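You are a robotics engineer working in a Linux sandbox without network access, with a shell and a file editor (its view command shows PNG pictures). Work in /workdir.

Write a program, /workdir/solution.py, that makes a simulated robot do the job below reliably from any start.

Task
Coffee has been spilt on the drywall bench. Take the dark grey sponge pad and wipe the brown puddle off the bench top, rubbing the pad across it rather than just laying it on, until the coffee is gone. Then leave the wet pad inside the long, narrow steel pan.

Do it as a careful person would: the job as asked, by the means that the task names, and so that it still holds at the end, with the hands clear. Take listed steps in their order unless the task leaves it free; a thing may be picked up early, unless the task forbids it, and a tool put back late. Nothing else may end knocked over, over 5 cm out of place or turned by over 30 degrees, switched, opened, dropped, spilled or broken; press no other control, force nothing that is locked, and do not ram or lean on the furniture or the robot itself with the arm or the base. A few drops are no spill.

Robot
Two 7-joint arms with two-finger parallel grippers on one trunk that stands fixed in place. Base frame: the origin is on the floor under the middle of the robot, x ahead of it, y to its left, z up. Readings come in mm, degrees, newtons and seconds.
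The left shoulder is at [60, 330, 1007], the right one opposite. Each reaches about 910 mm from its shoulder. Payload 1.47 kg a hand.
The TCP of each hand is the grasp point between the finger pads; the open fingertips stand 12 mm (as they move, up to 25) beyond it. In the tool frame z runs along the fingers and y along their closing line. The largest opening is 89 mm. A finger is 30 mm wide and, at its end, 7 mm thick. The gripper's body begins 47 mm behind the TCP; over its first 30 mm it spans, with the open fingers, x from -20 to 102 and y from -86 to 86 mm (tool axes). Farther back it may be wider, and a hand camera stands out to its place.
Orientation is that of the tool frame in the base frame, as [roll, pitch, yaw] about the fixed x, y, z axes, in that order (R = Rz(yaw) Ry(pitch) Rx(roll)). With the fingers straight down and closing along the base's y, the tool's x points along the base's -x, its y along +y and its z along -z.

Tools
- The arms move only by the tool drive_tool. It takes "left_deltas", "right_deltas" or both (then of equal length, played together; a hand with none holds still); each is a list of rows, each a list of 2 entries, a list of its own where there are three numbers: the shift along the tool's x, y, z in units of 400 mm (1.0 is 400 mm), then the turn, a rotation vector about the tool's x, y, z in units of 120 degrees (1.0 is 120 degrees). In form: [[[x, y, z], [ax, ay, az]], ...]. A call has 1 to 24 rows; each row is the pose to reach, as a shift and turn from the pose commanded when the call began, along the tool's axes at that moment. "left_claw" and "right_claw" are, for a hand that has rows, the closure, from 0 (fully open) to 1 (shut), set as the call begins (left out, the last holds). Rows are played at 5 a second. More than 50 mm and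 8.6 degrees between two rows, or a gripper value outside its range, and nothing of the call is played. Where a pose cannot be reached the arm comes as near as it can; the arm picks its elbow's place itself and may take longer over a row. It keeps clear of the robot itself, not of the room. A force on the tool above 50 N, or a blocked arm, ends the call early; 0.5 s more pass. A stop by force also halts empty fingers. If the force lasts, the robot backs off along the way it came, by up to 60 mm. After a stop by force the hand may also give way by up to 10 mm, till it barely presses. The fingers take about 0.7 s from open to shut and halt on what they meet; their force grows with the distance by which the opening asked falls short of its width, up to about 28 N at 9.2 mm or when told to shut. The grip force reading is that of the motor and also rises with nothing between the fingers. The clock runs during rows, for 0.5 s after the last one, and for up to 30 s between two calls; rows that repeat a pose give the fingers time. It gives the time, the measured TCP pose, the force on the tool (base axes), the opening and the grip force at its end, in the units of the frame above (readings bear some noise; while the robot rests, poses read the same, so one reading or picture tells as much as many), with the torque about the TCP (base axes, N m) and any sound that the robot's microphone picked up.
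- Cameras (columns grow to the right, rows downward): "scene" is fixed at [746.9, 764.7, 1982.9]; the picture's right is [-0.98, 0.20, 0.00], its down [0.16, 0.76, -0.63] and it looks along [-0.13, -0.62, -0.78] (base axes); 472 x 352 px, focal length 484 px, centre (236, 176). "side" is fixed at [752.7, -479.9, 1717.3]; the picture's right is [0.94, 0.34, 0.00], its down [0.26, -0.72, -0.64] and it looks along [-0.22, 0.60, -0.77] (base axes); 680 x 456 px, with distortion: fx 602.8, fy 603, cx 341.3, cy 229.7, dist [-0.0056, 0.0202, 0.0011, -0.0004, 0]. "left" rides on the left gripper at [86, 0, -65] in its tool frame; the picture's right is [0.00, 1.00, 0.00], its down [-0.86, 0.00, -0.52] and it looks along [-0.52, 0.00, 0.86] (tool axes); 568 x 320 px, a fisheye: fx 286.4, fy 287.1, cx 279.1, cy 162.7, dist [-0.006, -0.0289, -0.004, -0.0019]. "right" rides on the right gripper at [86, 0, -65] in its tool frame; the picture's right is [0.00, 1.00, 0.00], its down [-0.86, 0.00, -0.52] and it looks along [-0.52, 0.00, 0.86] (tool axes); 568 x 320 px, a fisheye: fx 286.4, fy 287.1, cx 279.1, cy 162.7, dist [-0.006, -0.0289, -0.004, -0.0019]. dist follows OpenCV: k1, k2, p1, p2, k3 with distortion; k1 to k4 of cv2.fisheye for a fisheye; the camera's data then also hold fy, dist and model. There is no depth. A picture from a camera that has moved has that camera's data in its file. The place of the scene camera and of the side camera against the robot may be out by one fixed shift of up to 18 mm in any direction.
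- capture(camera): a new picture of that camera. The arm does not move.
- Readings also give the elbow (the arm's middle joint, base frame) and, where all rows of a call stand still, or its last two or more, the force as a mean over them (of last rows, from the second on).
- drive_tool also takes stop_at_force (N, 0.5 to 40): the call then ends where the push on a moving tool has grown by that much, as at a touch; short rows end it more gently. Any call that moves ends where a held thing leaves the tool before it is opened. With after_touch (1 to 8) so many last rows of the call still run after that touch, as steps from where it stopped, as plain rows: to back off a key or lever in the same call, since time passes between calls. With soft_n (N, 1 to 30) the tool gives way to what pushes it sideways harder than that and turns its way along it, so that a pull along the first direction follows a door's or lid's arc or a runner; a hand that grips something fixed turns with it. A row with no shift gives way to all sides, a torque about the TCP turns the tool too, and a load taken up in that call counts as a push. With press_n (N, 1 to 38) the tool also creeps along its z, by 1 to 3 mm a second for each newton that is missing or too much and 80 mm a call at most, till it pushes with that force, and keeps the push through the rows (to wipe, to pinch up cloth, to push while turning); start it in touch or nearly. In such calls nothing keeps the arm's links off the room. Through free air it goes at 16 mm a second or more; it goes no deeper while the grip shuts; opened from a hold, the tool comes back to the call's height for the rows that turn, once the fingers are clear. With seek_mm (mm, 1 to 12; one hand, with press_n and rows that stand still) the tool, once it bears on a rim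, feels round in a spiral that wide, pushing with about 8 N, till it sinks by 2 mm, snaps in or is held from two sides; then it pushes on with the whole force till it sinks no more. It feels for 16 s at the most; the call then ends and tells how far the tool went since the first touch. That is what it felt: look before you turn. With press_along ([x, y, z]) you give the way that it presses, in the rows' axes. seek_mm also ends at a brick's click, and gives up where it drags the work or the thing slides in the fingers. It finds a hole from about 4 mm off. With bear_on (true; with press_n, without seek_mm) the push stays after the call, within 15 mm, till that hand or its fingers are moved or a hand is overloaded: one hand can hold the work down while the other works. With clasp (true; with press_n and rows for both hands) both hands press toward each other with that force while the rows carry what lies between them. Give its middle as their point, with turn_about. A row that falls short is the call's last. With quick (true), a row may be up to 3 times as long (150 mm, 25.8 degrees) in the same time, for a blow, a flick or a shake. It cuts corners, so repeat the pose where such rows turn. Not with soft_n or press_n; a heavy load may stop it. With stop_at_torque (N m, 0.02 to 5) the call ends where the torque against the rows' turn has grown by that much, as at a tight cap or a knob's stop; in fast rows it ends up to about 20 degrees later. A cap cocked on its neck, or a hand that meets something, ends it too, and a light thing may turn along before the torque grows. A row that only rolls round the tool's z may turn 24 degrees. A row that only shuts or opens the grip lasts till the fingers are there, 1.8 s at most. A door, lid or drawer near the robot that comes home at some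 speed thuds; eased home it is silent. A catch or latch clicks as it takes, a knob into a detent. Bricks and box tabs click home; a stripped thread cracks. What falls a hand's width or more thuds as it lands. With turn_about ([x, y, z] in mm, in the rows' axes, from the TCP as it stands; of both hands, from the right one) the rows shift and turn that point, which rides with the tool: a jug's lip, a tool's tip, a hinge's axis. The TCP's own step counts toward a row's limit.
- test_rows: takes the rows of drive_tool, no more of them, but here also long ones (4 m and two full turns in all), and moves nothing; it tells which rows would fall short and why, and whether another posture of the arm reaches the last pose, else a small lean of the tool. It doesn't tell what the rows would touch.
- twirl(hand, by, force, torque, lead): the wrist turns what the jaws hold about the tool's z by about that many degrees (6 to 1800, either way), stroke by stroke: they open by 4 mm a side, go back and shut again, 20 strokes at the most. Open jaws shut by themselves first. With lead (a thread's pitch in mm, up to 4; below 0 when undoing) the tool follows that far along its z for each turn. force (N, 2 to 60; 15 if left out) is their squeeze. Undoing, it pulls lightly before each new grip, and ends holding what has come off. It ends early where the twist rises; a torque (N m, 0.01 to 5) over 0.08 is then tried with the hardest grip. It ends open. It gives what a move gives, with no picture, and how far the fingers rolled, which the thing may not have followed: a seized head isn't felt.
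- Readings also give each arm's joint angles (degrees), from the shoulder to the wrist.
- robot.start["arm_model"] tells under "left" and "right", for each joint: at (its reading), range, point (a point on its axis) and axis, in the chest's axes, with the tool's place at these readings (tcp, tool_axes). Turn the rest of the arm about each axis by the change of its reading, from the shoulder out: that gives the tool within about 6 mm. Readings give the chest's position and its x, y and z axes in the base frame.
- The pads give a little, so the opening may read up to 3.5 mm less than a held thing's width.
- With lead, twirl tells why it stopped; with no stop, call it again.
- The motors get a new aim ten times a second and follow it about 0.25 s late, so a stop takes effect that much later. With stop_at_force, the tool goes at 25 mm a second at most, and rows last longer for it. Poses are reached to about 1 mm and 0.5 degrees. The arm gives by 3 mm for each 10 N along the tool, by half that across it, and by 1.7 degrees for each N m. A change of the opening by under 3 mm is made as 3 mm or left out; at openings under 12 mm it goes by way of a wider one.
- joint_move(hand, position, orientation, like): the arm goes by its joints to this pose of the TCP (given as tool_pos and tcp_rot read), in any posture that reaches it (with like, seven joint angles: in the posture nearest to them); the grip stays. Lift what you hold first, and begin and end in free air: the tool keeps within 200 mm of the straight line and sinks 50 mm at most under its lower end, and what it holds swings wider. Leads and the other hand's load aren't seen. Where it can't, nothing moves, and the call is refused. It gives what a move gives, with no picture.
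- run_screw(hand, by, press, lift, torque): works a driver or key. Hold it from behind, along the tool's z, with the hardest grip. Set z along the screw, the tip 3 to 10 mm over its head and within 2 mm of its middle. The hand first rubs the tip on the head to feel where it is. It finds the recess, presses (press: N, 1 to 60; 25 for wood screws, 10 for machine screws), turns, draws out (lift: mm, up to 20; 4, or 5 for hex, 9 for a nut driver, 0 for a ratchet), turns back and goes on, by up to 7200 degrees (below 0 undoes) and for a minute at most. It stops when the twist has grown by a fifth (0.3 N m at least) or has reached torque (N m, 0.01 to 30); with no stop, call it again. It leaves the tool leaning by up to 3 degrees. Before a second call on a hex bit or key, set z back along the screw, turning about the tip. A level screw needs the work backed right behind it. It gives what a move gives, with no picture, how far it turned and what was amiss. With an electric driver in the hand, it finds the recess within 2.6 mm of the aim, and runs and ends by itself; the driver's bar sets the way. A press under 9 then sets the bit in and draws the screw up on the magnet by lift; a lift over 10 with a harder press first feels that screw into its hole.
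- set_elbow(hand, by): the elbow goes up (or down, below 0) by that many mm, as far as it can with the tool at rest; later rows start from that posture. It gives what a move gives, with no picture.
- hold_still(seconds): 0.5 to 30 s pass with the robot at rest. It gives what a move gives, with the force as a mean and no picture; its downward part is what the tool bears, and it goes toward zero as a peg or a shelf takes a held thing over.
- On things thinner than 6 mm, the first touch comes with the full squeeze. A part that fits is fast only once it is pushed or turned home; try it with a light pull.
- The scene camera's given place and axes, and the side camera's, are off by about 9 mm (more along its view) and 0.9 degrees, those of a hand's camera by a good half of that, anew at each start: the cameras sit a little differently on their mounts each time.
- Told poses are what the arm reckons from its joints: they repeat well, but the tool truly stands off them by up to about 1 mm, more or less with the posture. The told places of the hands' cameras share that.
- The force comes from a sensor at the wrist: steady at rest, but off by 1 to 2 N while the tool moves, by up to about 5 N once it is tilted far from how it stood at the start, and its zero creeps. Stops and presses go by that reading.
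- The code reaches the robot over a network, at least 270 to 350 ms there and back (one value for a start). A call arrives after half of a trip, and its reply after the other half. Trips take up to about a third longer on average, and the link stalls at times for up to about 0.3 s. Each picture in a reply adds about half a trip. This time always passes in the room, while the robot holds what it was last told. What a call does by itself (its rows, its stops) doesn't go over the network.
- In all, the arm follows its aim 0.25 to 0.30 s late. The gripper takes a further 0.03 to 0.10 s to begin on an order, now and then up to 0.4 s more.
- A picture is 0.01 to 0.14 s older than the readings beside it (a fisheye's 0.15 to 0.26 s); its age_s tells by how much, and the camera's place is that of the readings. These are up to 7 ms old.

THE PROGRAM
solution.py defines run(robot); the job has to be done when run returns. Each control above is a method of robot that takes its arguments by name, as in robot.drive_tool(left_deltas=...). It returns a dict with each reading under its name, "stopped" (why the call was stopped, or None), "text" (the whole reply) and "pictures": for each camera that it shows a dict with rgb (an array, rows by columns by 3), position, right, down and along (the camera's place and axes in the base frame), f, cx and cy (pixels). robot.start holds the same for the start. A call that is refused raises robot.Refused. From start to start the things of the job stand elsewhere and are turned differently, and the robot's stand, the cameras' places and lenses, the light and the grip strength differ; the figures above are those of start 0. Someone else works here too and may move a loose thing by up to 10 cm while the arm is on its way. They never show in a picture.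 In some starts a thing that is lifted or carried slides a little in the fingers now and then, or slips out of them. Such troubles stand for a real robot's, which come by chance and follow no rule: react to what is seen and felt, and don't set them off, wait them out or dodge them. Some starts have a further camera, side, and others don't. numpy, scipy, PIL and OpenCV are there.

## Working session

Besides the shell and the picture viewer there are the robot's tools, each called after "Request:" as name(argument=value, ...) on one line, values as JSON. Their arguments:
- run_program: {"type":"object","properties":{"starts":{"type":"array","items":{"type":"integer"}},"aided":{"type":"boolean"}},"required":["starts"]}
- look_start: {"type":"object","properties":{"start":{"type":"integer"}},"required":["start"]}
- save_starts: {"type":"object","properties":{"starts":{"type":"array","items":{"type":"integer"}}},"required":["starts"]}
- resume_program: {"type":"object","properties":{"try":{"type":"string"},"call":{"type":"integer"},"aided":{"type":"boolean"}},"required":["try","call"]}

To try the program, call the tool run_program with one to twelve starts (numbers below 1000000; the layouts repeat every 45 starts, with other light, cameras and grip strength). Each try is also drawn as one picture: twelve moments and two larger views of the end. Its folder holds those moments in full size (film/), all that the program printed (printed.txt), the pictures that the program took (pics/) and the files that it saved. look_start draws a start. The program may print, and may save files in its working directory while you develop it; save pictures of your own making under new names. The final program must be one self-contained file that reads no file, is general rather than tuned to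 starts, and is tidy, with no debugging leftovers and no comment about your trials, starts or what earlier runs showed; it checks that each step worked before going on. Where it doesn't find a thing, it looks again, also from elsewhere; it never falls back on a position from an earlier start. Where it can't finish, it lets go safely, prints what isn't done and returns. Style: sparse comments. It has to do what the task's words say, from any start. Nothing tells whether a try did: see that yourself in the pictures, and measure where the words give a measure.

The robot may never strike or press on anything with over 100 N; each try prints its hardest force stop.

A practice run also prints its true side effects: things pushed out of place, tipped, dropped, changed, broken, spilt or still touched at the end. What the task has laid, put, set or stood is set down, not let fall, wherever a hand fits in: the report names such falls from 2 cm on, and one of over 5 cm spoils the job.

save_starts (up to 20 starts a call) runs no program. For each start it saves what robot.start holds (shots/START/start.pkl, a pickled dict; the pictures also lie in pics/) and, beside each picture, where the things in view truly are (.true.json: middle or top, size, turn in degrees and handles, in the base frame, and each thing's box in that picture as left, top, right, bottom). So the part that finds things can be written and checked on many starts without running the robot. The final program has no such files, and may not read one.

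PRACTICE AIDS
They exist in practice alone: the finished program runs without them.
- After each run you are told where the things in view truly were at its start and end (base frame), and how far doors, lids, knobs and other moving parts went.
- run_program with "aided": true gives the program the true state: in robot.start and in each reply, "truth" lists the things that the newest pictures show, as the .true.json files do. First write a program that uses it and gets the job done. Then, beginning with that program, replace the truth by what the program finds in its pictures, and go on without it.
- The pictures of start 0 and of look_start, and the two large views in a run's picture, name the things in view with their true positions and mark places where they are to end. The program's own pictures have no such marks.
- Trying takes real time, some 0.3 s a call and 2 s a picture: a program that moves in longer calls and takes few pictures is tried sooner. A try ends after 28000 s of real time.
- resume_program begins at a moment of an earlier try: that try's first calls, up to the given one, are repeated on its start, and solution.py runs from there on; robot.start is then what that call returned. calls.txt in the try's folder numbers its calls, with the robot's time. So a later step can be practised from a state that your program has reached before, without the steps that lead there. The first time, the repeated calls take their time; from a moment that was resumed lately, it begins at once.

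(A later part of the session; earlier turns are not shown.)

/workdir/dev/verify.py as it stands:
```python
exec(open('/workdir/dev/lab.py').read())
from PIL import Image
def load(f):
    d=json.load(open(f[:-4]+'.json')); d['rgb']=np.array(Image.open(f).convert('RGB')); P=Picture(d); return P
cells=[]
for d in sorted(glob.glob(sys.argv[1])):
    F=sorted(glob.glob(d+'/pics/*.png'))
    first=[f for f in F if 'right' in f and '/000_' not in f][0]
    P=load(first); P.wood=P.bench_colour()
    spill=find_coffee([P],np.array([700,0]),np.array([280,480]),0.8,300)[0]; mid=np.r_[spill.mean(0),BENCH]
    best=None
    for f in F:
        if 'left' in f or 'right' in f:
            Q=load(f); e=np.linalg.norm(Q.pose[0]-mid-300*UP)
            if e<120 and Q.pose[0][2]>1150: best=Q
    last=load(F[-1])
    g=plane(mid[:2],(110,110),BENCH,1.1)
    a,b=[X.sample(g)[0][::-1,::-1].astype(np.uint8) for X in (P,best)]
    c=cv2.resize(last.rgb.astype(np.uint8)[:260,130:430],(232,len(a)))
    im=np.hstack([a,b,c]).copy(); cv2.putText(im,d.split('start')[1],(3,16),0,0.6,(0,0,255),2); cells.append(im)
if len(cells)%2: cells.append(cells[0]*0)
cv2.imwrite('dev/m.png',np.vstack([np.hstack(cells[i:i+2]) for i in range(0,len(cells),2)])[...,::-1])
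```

View /workdir/dev/v020.png

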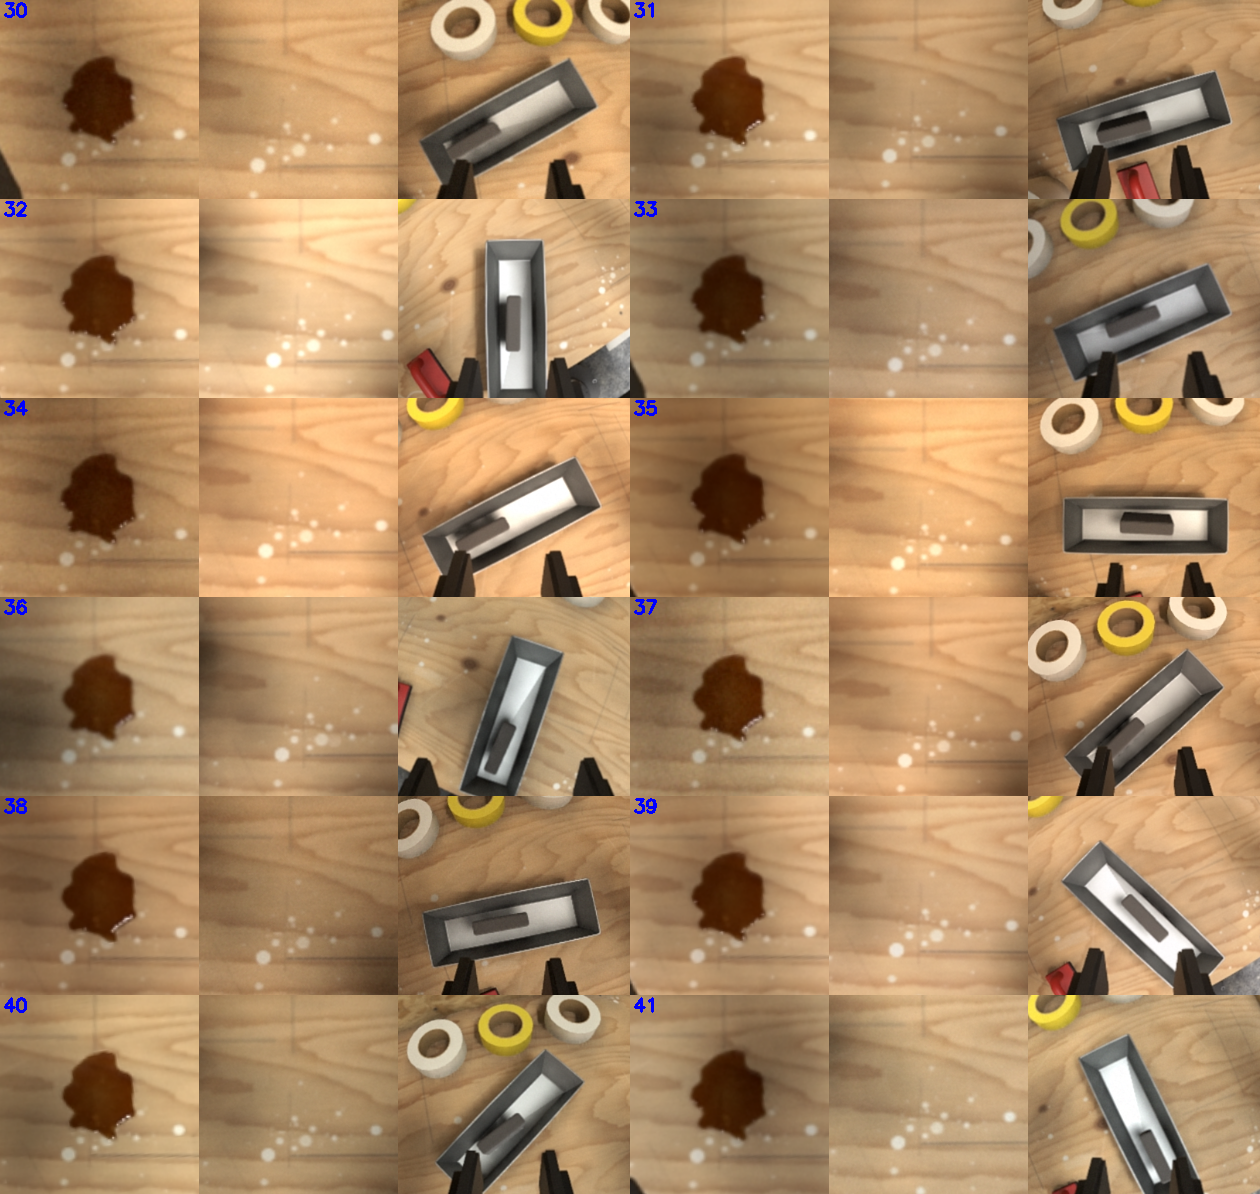

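Request:
run_program(starts=[42,43,44,7331,28914,150377,264802,391556,507219,648093,772641,903488])

```text
start 42: the program ran to its end; ended at 141 s after 56 calls; force stops 0; side effects: none; picture: runs/021_start42/film.png
truly, at the start (base frame, mm): sanding sponge middle [766.0, -200.0, 913.0]; mud pan middle [763.0, 10.0, 939.0], turned 126.0 degrees; rubber float middle [546.0, 200.0, 937.0], turned 5.0 degrees; dust mask middle [474.0, -500.0, 932.0], turned -90.0 degrees
truly, at the end (base frame, mm): sanding sponge middle [729.0, 51.0, 938.0]; mud pan middle [763.0, 10.0, 939.0], turned 127.0 degrees; rubber float middle [546.0, 200.0, 937.0], turned 5.0 degrees; abrasive box middle [1013.0, 1.0, 1537.0], turned -91.0 degrees; abrasive box middle [1012.0, 149.0, 1537.0], turned -90.0 degrees; dust mask middle [474.0, -500.0, 932.0], turned -90.0 degrees; abrasive box middle [1011.0, -1.0, 1572.0], turned -88.0 degrees

start 43: the program ran to its end; ended at 130 s after 55 calls; force stops 0; side effects: none; picture: runs/021_start43/film.png
truly, at the start (base frame, mm): sanding sponge middle [766.0, -100.0, 913.0]; mud pan middle [778.0, 199.0, 939.0], turned -103.0 degrees; rubber float middle [546.0, 300.0, 937.0], turned 5.0 degrees; dust mask middle [566.0, -349.0, 932.0], turned -90.0 degrees
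truly, at the end (base frame, mm): sanding sponge middle [785.0, 193.0, 938.0]; mud pan middle [778.0, 199.0, 939.0], turned -103.0 degrees; rubber float middle [546.0, 300.0, 937.0], turned 5.0 degrees; dust mask middle [566.0, -349.0, 932.0], turned -90.0 degrees; abrasive box middle [1012.0, 249.0, 1537.0], turned -90.0 degrees; abrasive box middle [1013.0, 101.0, 1537.0], turned -91.0 degrees; abrasive box middle [1009.0, 250.0, 1572.0], turned -88.0 degrees; abrasive box middle [1011.0, 99.0, 1572.0], turned -88.0 degrees; mesh tape roll middle [1016.0, 180.0, 924.0], turned -90.0 degrees; abrasive box middle [1011.0, 398.0, 1537.0], turned -88.0 degrees

start 44: the program ran to its end; ended at 161 s after 69 calls; force stops 0; side effects: none; picture: runs/021_start44/film.png
truly, at the start (base frame, mm): sanding sponge middle [816.0, -150.0, 913.0]; mud pan middle [855.0, 192.0, 939.0], turned -118.0 degrees; rubber float middle [596.0, 250.0, 937.0], turned 5.0 degrees
truly, at the end (base frame, mm): sanding sponge middle [883.0, 239.0, 938.0]; mud pan middle [855.0, 192.0, 939.0], turned -118.0 degrees; rubber float middle [596.0, 250.0, 937.0], turned 5.0 degrees; abrasive box middle [1062.0, 199.0, 1537.0], turned -90.0 degrees; joint compound tub middle [616.0, 470.0, 970.0], turned -90.0 degrees; abrasive box middle [1059.0, 200.0, 1572.0], turned -88.0 degrees; abrasive box middle [1061.0, 348.0, 1537.0], turned -88.0 degrees; abrasive box middle [1063.0, 51.0, 1537.0], turned -91.0 degrees

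start 7331: the program ran to its end; ended at 130 s after 55 calls; force stops 0; side effects: none; picture: runs/021_start7331/film.png
truly, at the start (base frame, mm): sanding sponge middle [766.0, -100.0, 913.0]; mud pan middle [685.0, 92.0, 939.0], turned 4.0 degrees; rubber float middle [546.0, 300.0, 937.0], turned 5.0 degrees; dust mask middle [488.0, -400.0, 932.0], turned -90.0 degrees
truly, at the end (base frame, mm): sanding sponge middle [615.0, 92.0, 938.0]; mud pan middle [685.0, 92.0, 939.0], turned 4.0 degrees; rubber float middle [546.0, 300.0, 937.0], turned 5.0 degrees; dust mask middle [488.0, -400.0, 932.0], turned -90.0 degrees

start 28914: the program ran to its end; ended at 153 s after 70 calls; force stops 0; side effects: none; picture: runs/021_start28914/film.png
truly, at the start (base frame, mm): sanding sponge middle [816.0, -150.0, 913.0]; mud pan middle [660.0, 38.0, 939.0], turned 143.0 degrees; rubber float middle [596.0, 250.0, 937.0], turned 5.0 degrees; dust mask middle [616.0, -400.0, 932.0], turned -90.0 degrees
truly, at the end (base frame, mm): sanding sponge middle [659.0, 36.0, 938.0]; mud pan middle [660.0, 38.0, 939.0], turned 143.0 degrees; rubber float middle [596.0, 250.0, 937.0], turned 5.0 degrees; dust mask middle [616.0, -400.0, 932.0], turned -90.0 degrees

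start 150377: the program ran to its end; ended at 127 s after 55 calls; force stops 0; side effects: none; picture: runs/021_start150377/film.png
truly, at the start (base frame, mm): sanding sponge middle [766.0, -150.0, 913.0]; mud pan middle [563.0, 36.0, 939.0], turned 151.0 degrees
truly, at the end (base frame, mm): sanding sponge middle [567.0, 37.0, 938.0]; mud pan middle [563.0, 36.0, 939.0], turned 151.0 degrees; rubber float middle [546.0, 250.0, 937.0], turned 5.0 degrees; dust mask middle [650.0, -450.0, 932.0], turned -90.0 degrees

start 264802: the program ran to its end; ended at 133 s after 55 calls; force stops 0; side effects: none; picture: runs/021_start264802/film.png
truly, at the start (base frame, mm): sanding sponge middle [766.0, -200.0, 913.0]; mud pan middle [678.0, -24.0, 939.0], turned 2.0 degrees; rubber float middle [546.0, 200.0, 937.0], turned 5.0 degrees
truly, at the end (base frame, mm): sanding sponge middle [623.0, -26.0, 938.0]; mud pan middle [678.0, -24.0, 939.0], turned 2.0 degrees; joint compound tub middle [566.0, 420.0, 970.0], turned -90.0 degrees; rubber float middle [546.0, 200.0, 937.0], turned 5.0 degrees

start 391556: the program ran to its end; ended at 134 s after 55 calls; force stops 0; side effects: none; picture: runs/021_start391556/film.png
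truly, at the start (base frame, mm): sanding sponge middle [766.0, -150.0, 913.0]; mud pan middle [736.0, 181.0, 939.0], turned -98.0 degrees; rubber float middle [546.0, 250.0, 937.0], turned 5.0 degrees
truly, at the end (base frame, mm): sanding sponge middle [736.0, 182.0, 938.0]; mud pan middle [736.0, 181.0, 939.0], turned -98.0 degrees; rubber float middle [546.0, 250.0, 937.0], turned 5.0 degrees; abrasive box middle [1012.0, 199.0, 1537.0], turned -90.0 degrees; joint compound tub middle [566.0, 470.0, 970.0], turned -90.0 degrees; abrasive box middle [1009.0, 200.0, 1572.0], turned -88.0 degrees; abrasive box middle [1013.0, 51.0, 1537.0], turned -91.0 degrees; dust mask middle [599.0, -450.0, 932.0], turned -90.0 degrees

start 507219: the program ran to its end; ended at 160 s after 70 calls; force stops 0; side effects: none; picture: runs/021_start507219/film.png
truly, at the start (base frame, mm): sanding sponge middle [816.0, -150.0, 913.0]; mud pan middle [660.0, 38.0, 939.0], turned 143.0 degrees; dust mask middle [616.0, -400.0, 932.0], turned -90.0 degrees
truly, at the end (base frame, mm): sanding sponge middle [656.0, 36.0, 938.0]; mud pan middle [660.0, 38.0, 939.0], turned 143.0 degrees; rubber float middle [596.0, 250.0, 937.0], turned 5.0 degrees; dust mask middle [616.0, -400.0, 932.0], turned -90.0 degrees

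start 648093: the program ran to its end; ended at 127 s after 55 calls; force stops 0; side effects: none; picture: runs/021_start648093/film.png
truly, at the start (base frame, mm): sanding sponge middle [766.0, -150.0, 913.0]; mud pan middle [593.0, -17.0, 939.0], turned -170.0 degrees; rubber float middle [546.0, 250.0, 937.0], turned 5.0 degrees
truly, at the end (base frame, mm): sanding sponge middle [560.0, -18.0, 938.0]; mud pan middle [593.0, -17.0, 939.0], turned -170.0 degrees; rubber float middle [546.0, 250.0, 937.0], turned 5.0 degrees; joint compound tub middle [566.0, 470.0, 970.0], turned -90.0 degrees

start 772641: the program ran to its end; ended at 160 s after 68 calls; force stops 0; side effects: none; picture: runs/021_start772641/film.png
truly, at the start (base frame, mm): sanding sponge middle [816.0, -200.0, 913.0]; mud pan middle [677.0, -67.0, 939.0], turned 4.0 degrees
truly, at the end (base frame, mm): sanding sponge middle [618.0, -70.0, 938.0]; mud pan middle [677.0, -67.0, 939.0], turned 4.0 degrees; rubber float middle [596.0, 200.0, 937.0], turned 5.0 degrees; joint compound tub middle [616.0, 420.0, 970.0], turned -90.0 degrees

start 903488: the program ran to its end; ended at 135 s after 55 calls; force stops 0; side effects: none; picture: runs/021_start903488/film.png
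truly, at the start (base frame, mm): sanding sponge middle [766.0, -200.0, 913.0]; mud pan middle [733.0, 106.0, 939.0], turned 105.0 degrees; rubber float middle [546.0, 200.0, 937.0], turned 5.0 degrees; joint compound tub middle [566.0, 420.0, 970.0], turned -90.0 degrees
truly, at the end (base frame, mm): sanding sponge middle [714.0, 168.0, 938.0]; mud pan middle [733.0, 106.0, 939.0], turned 105.0 degrees; rubber float middle [546.0, 200.0, 937.0], turned 5.0 degrees; abrasive box middle [1012.0, 149.0, 1537.0], turned -90.0 degrees; joint compound tub middle [566.0, 420.0, 970.0], turned -90.0 degrees
truly, parts that move: air scrubber grille lid turns from 0 (shut) to 100 (open) degrees: -0 at the start, -0 to -0 on the way, -0 at the end
```

```bash
cd /workdir && cat runs/021_start*/printed.txt; python3 dev/verify.py 'runs/021_*' && cp dev/m.png dev/v021.png; md5sum solution.py runs/021_start44/solution.py runs/020_start30/solution.py
```

```text
00ba3ed7d4c2c546d9217a5f4f8da3e8  solution.py
00ba3ed7d4c2c546d9217a5f4f8da3e8  runs/021_start44/solution.py
00ba3ed7d4c2c546d9217a5f4f8da3e8  runs/020_start30/solution.py
```

View /workdir/dev/v021.png

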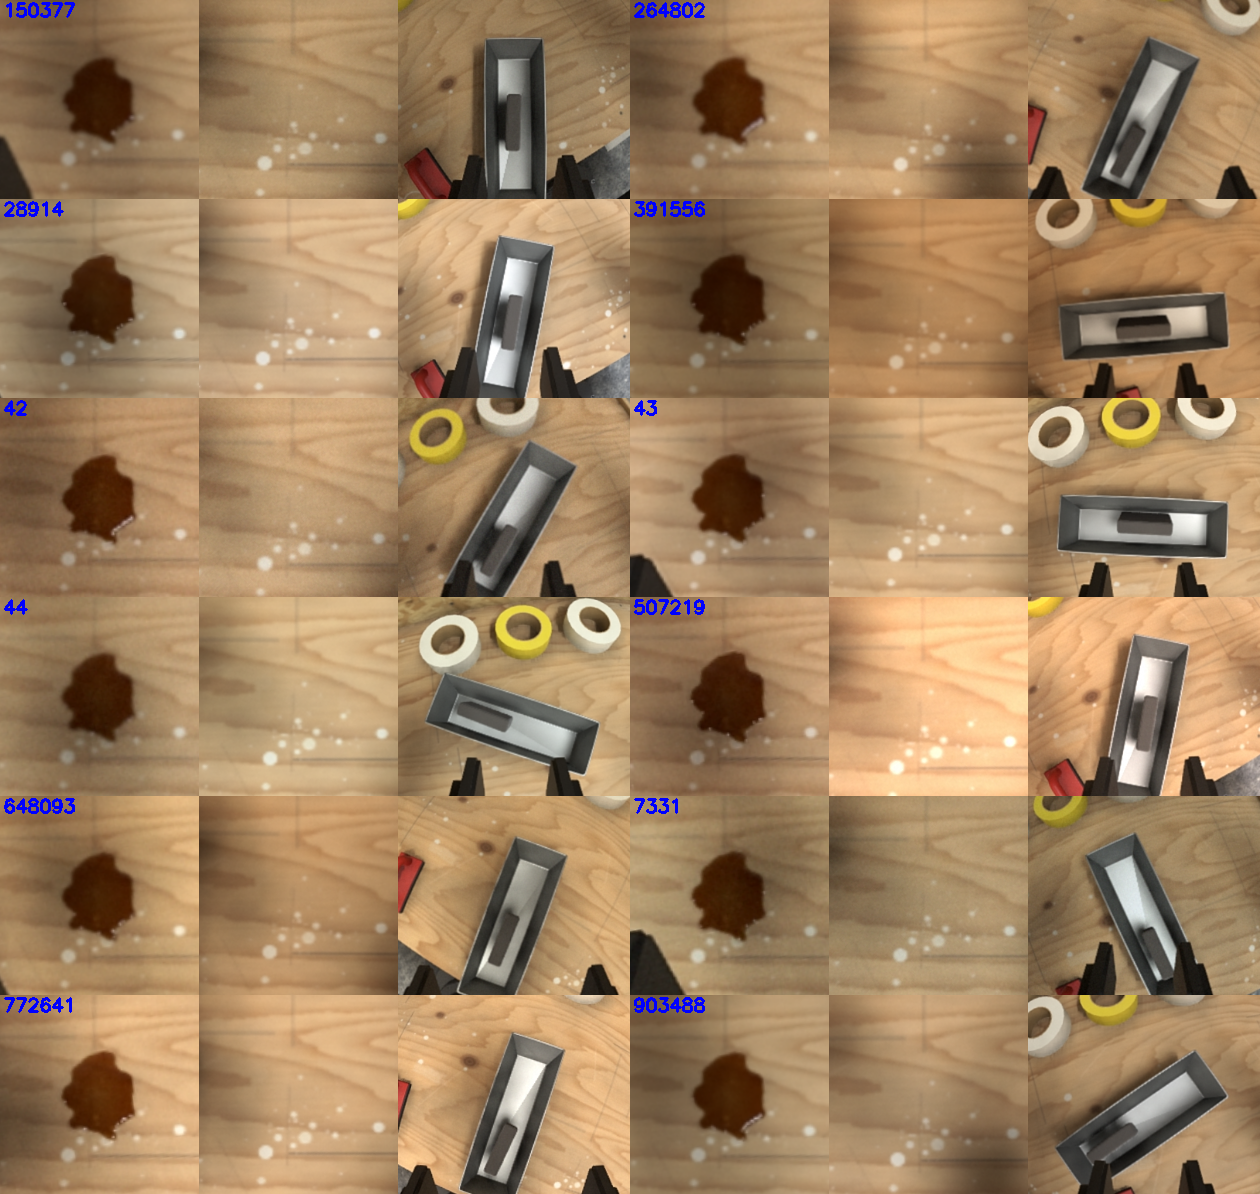

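View /workdir/runs/021_start42/film.png

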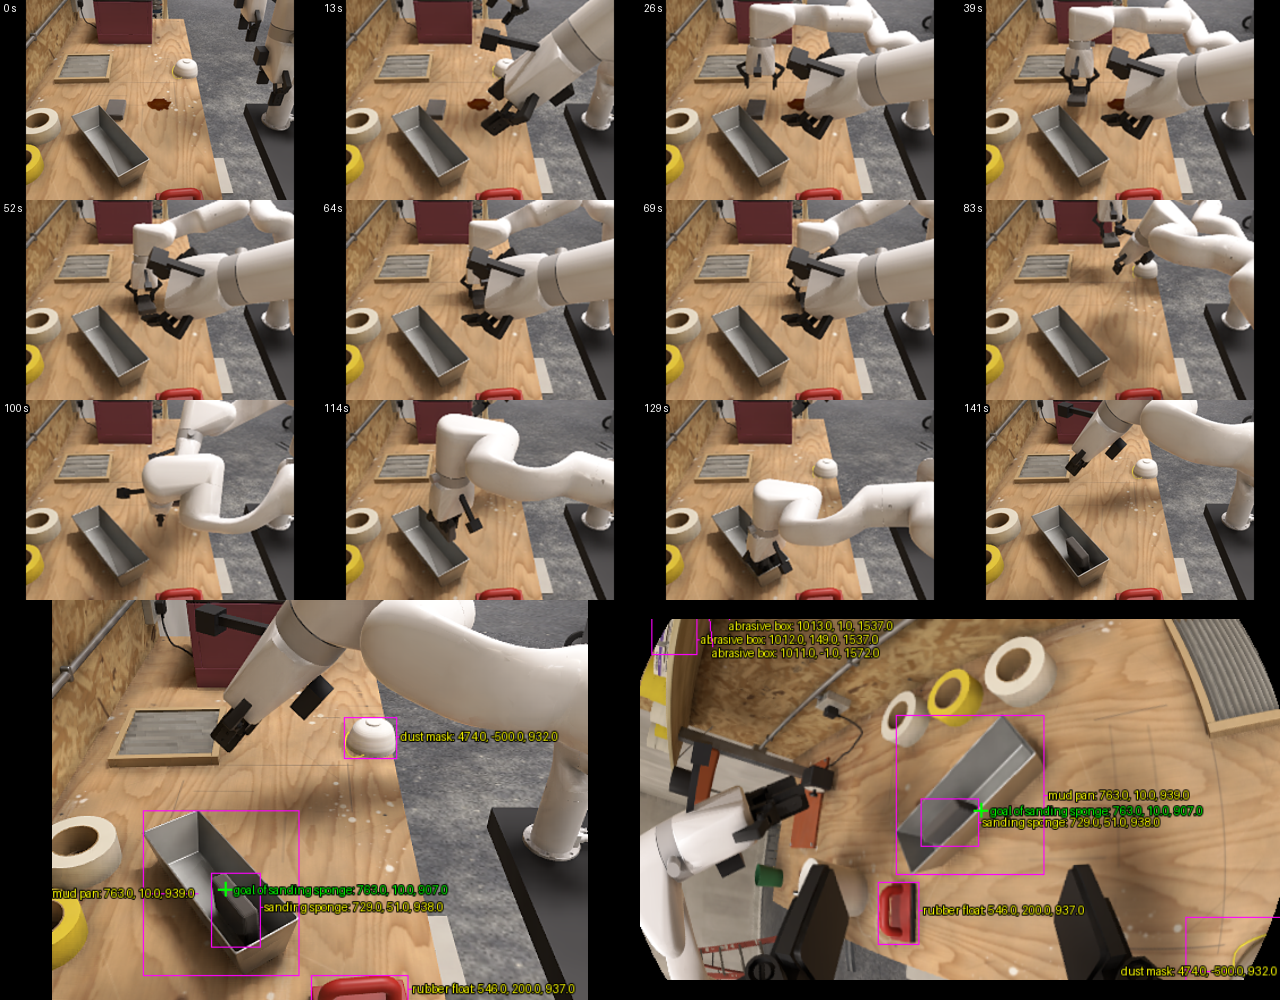

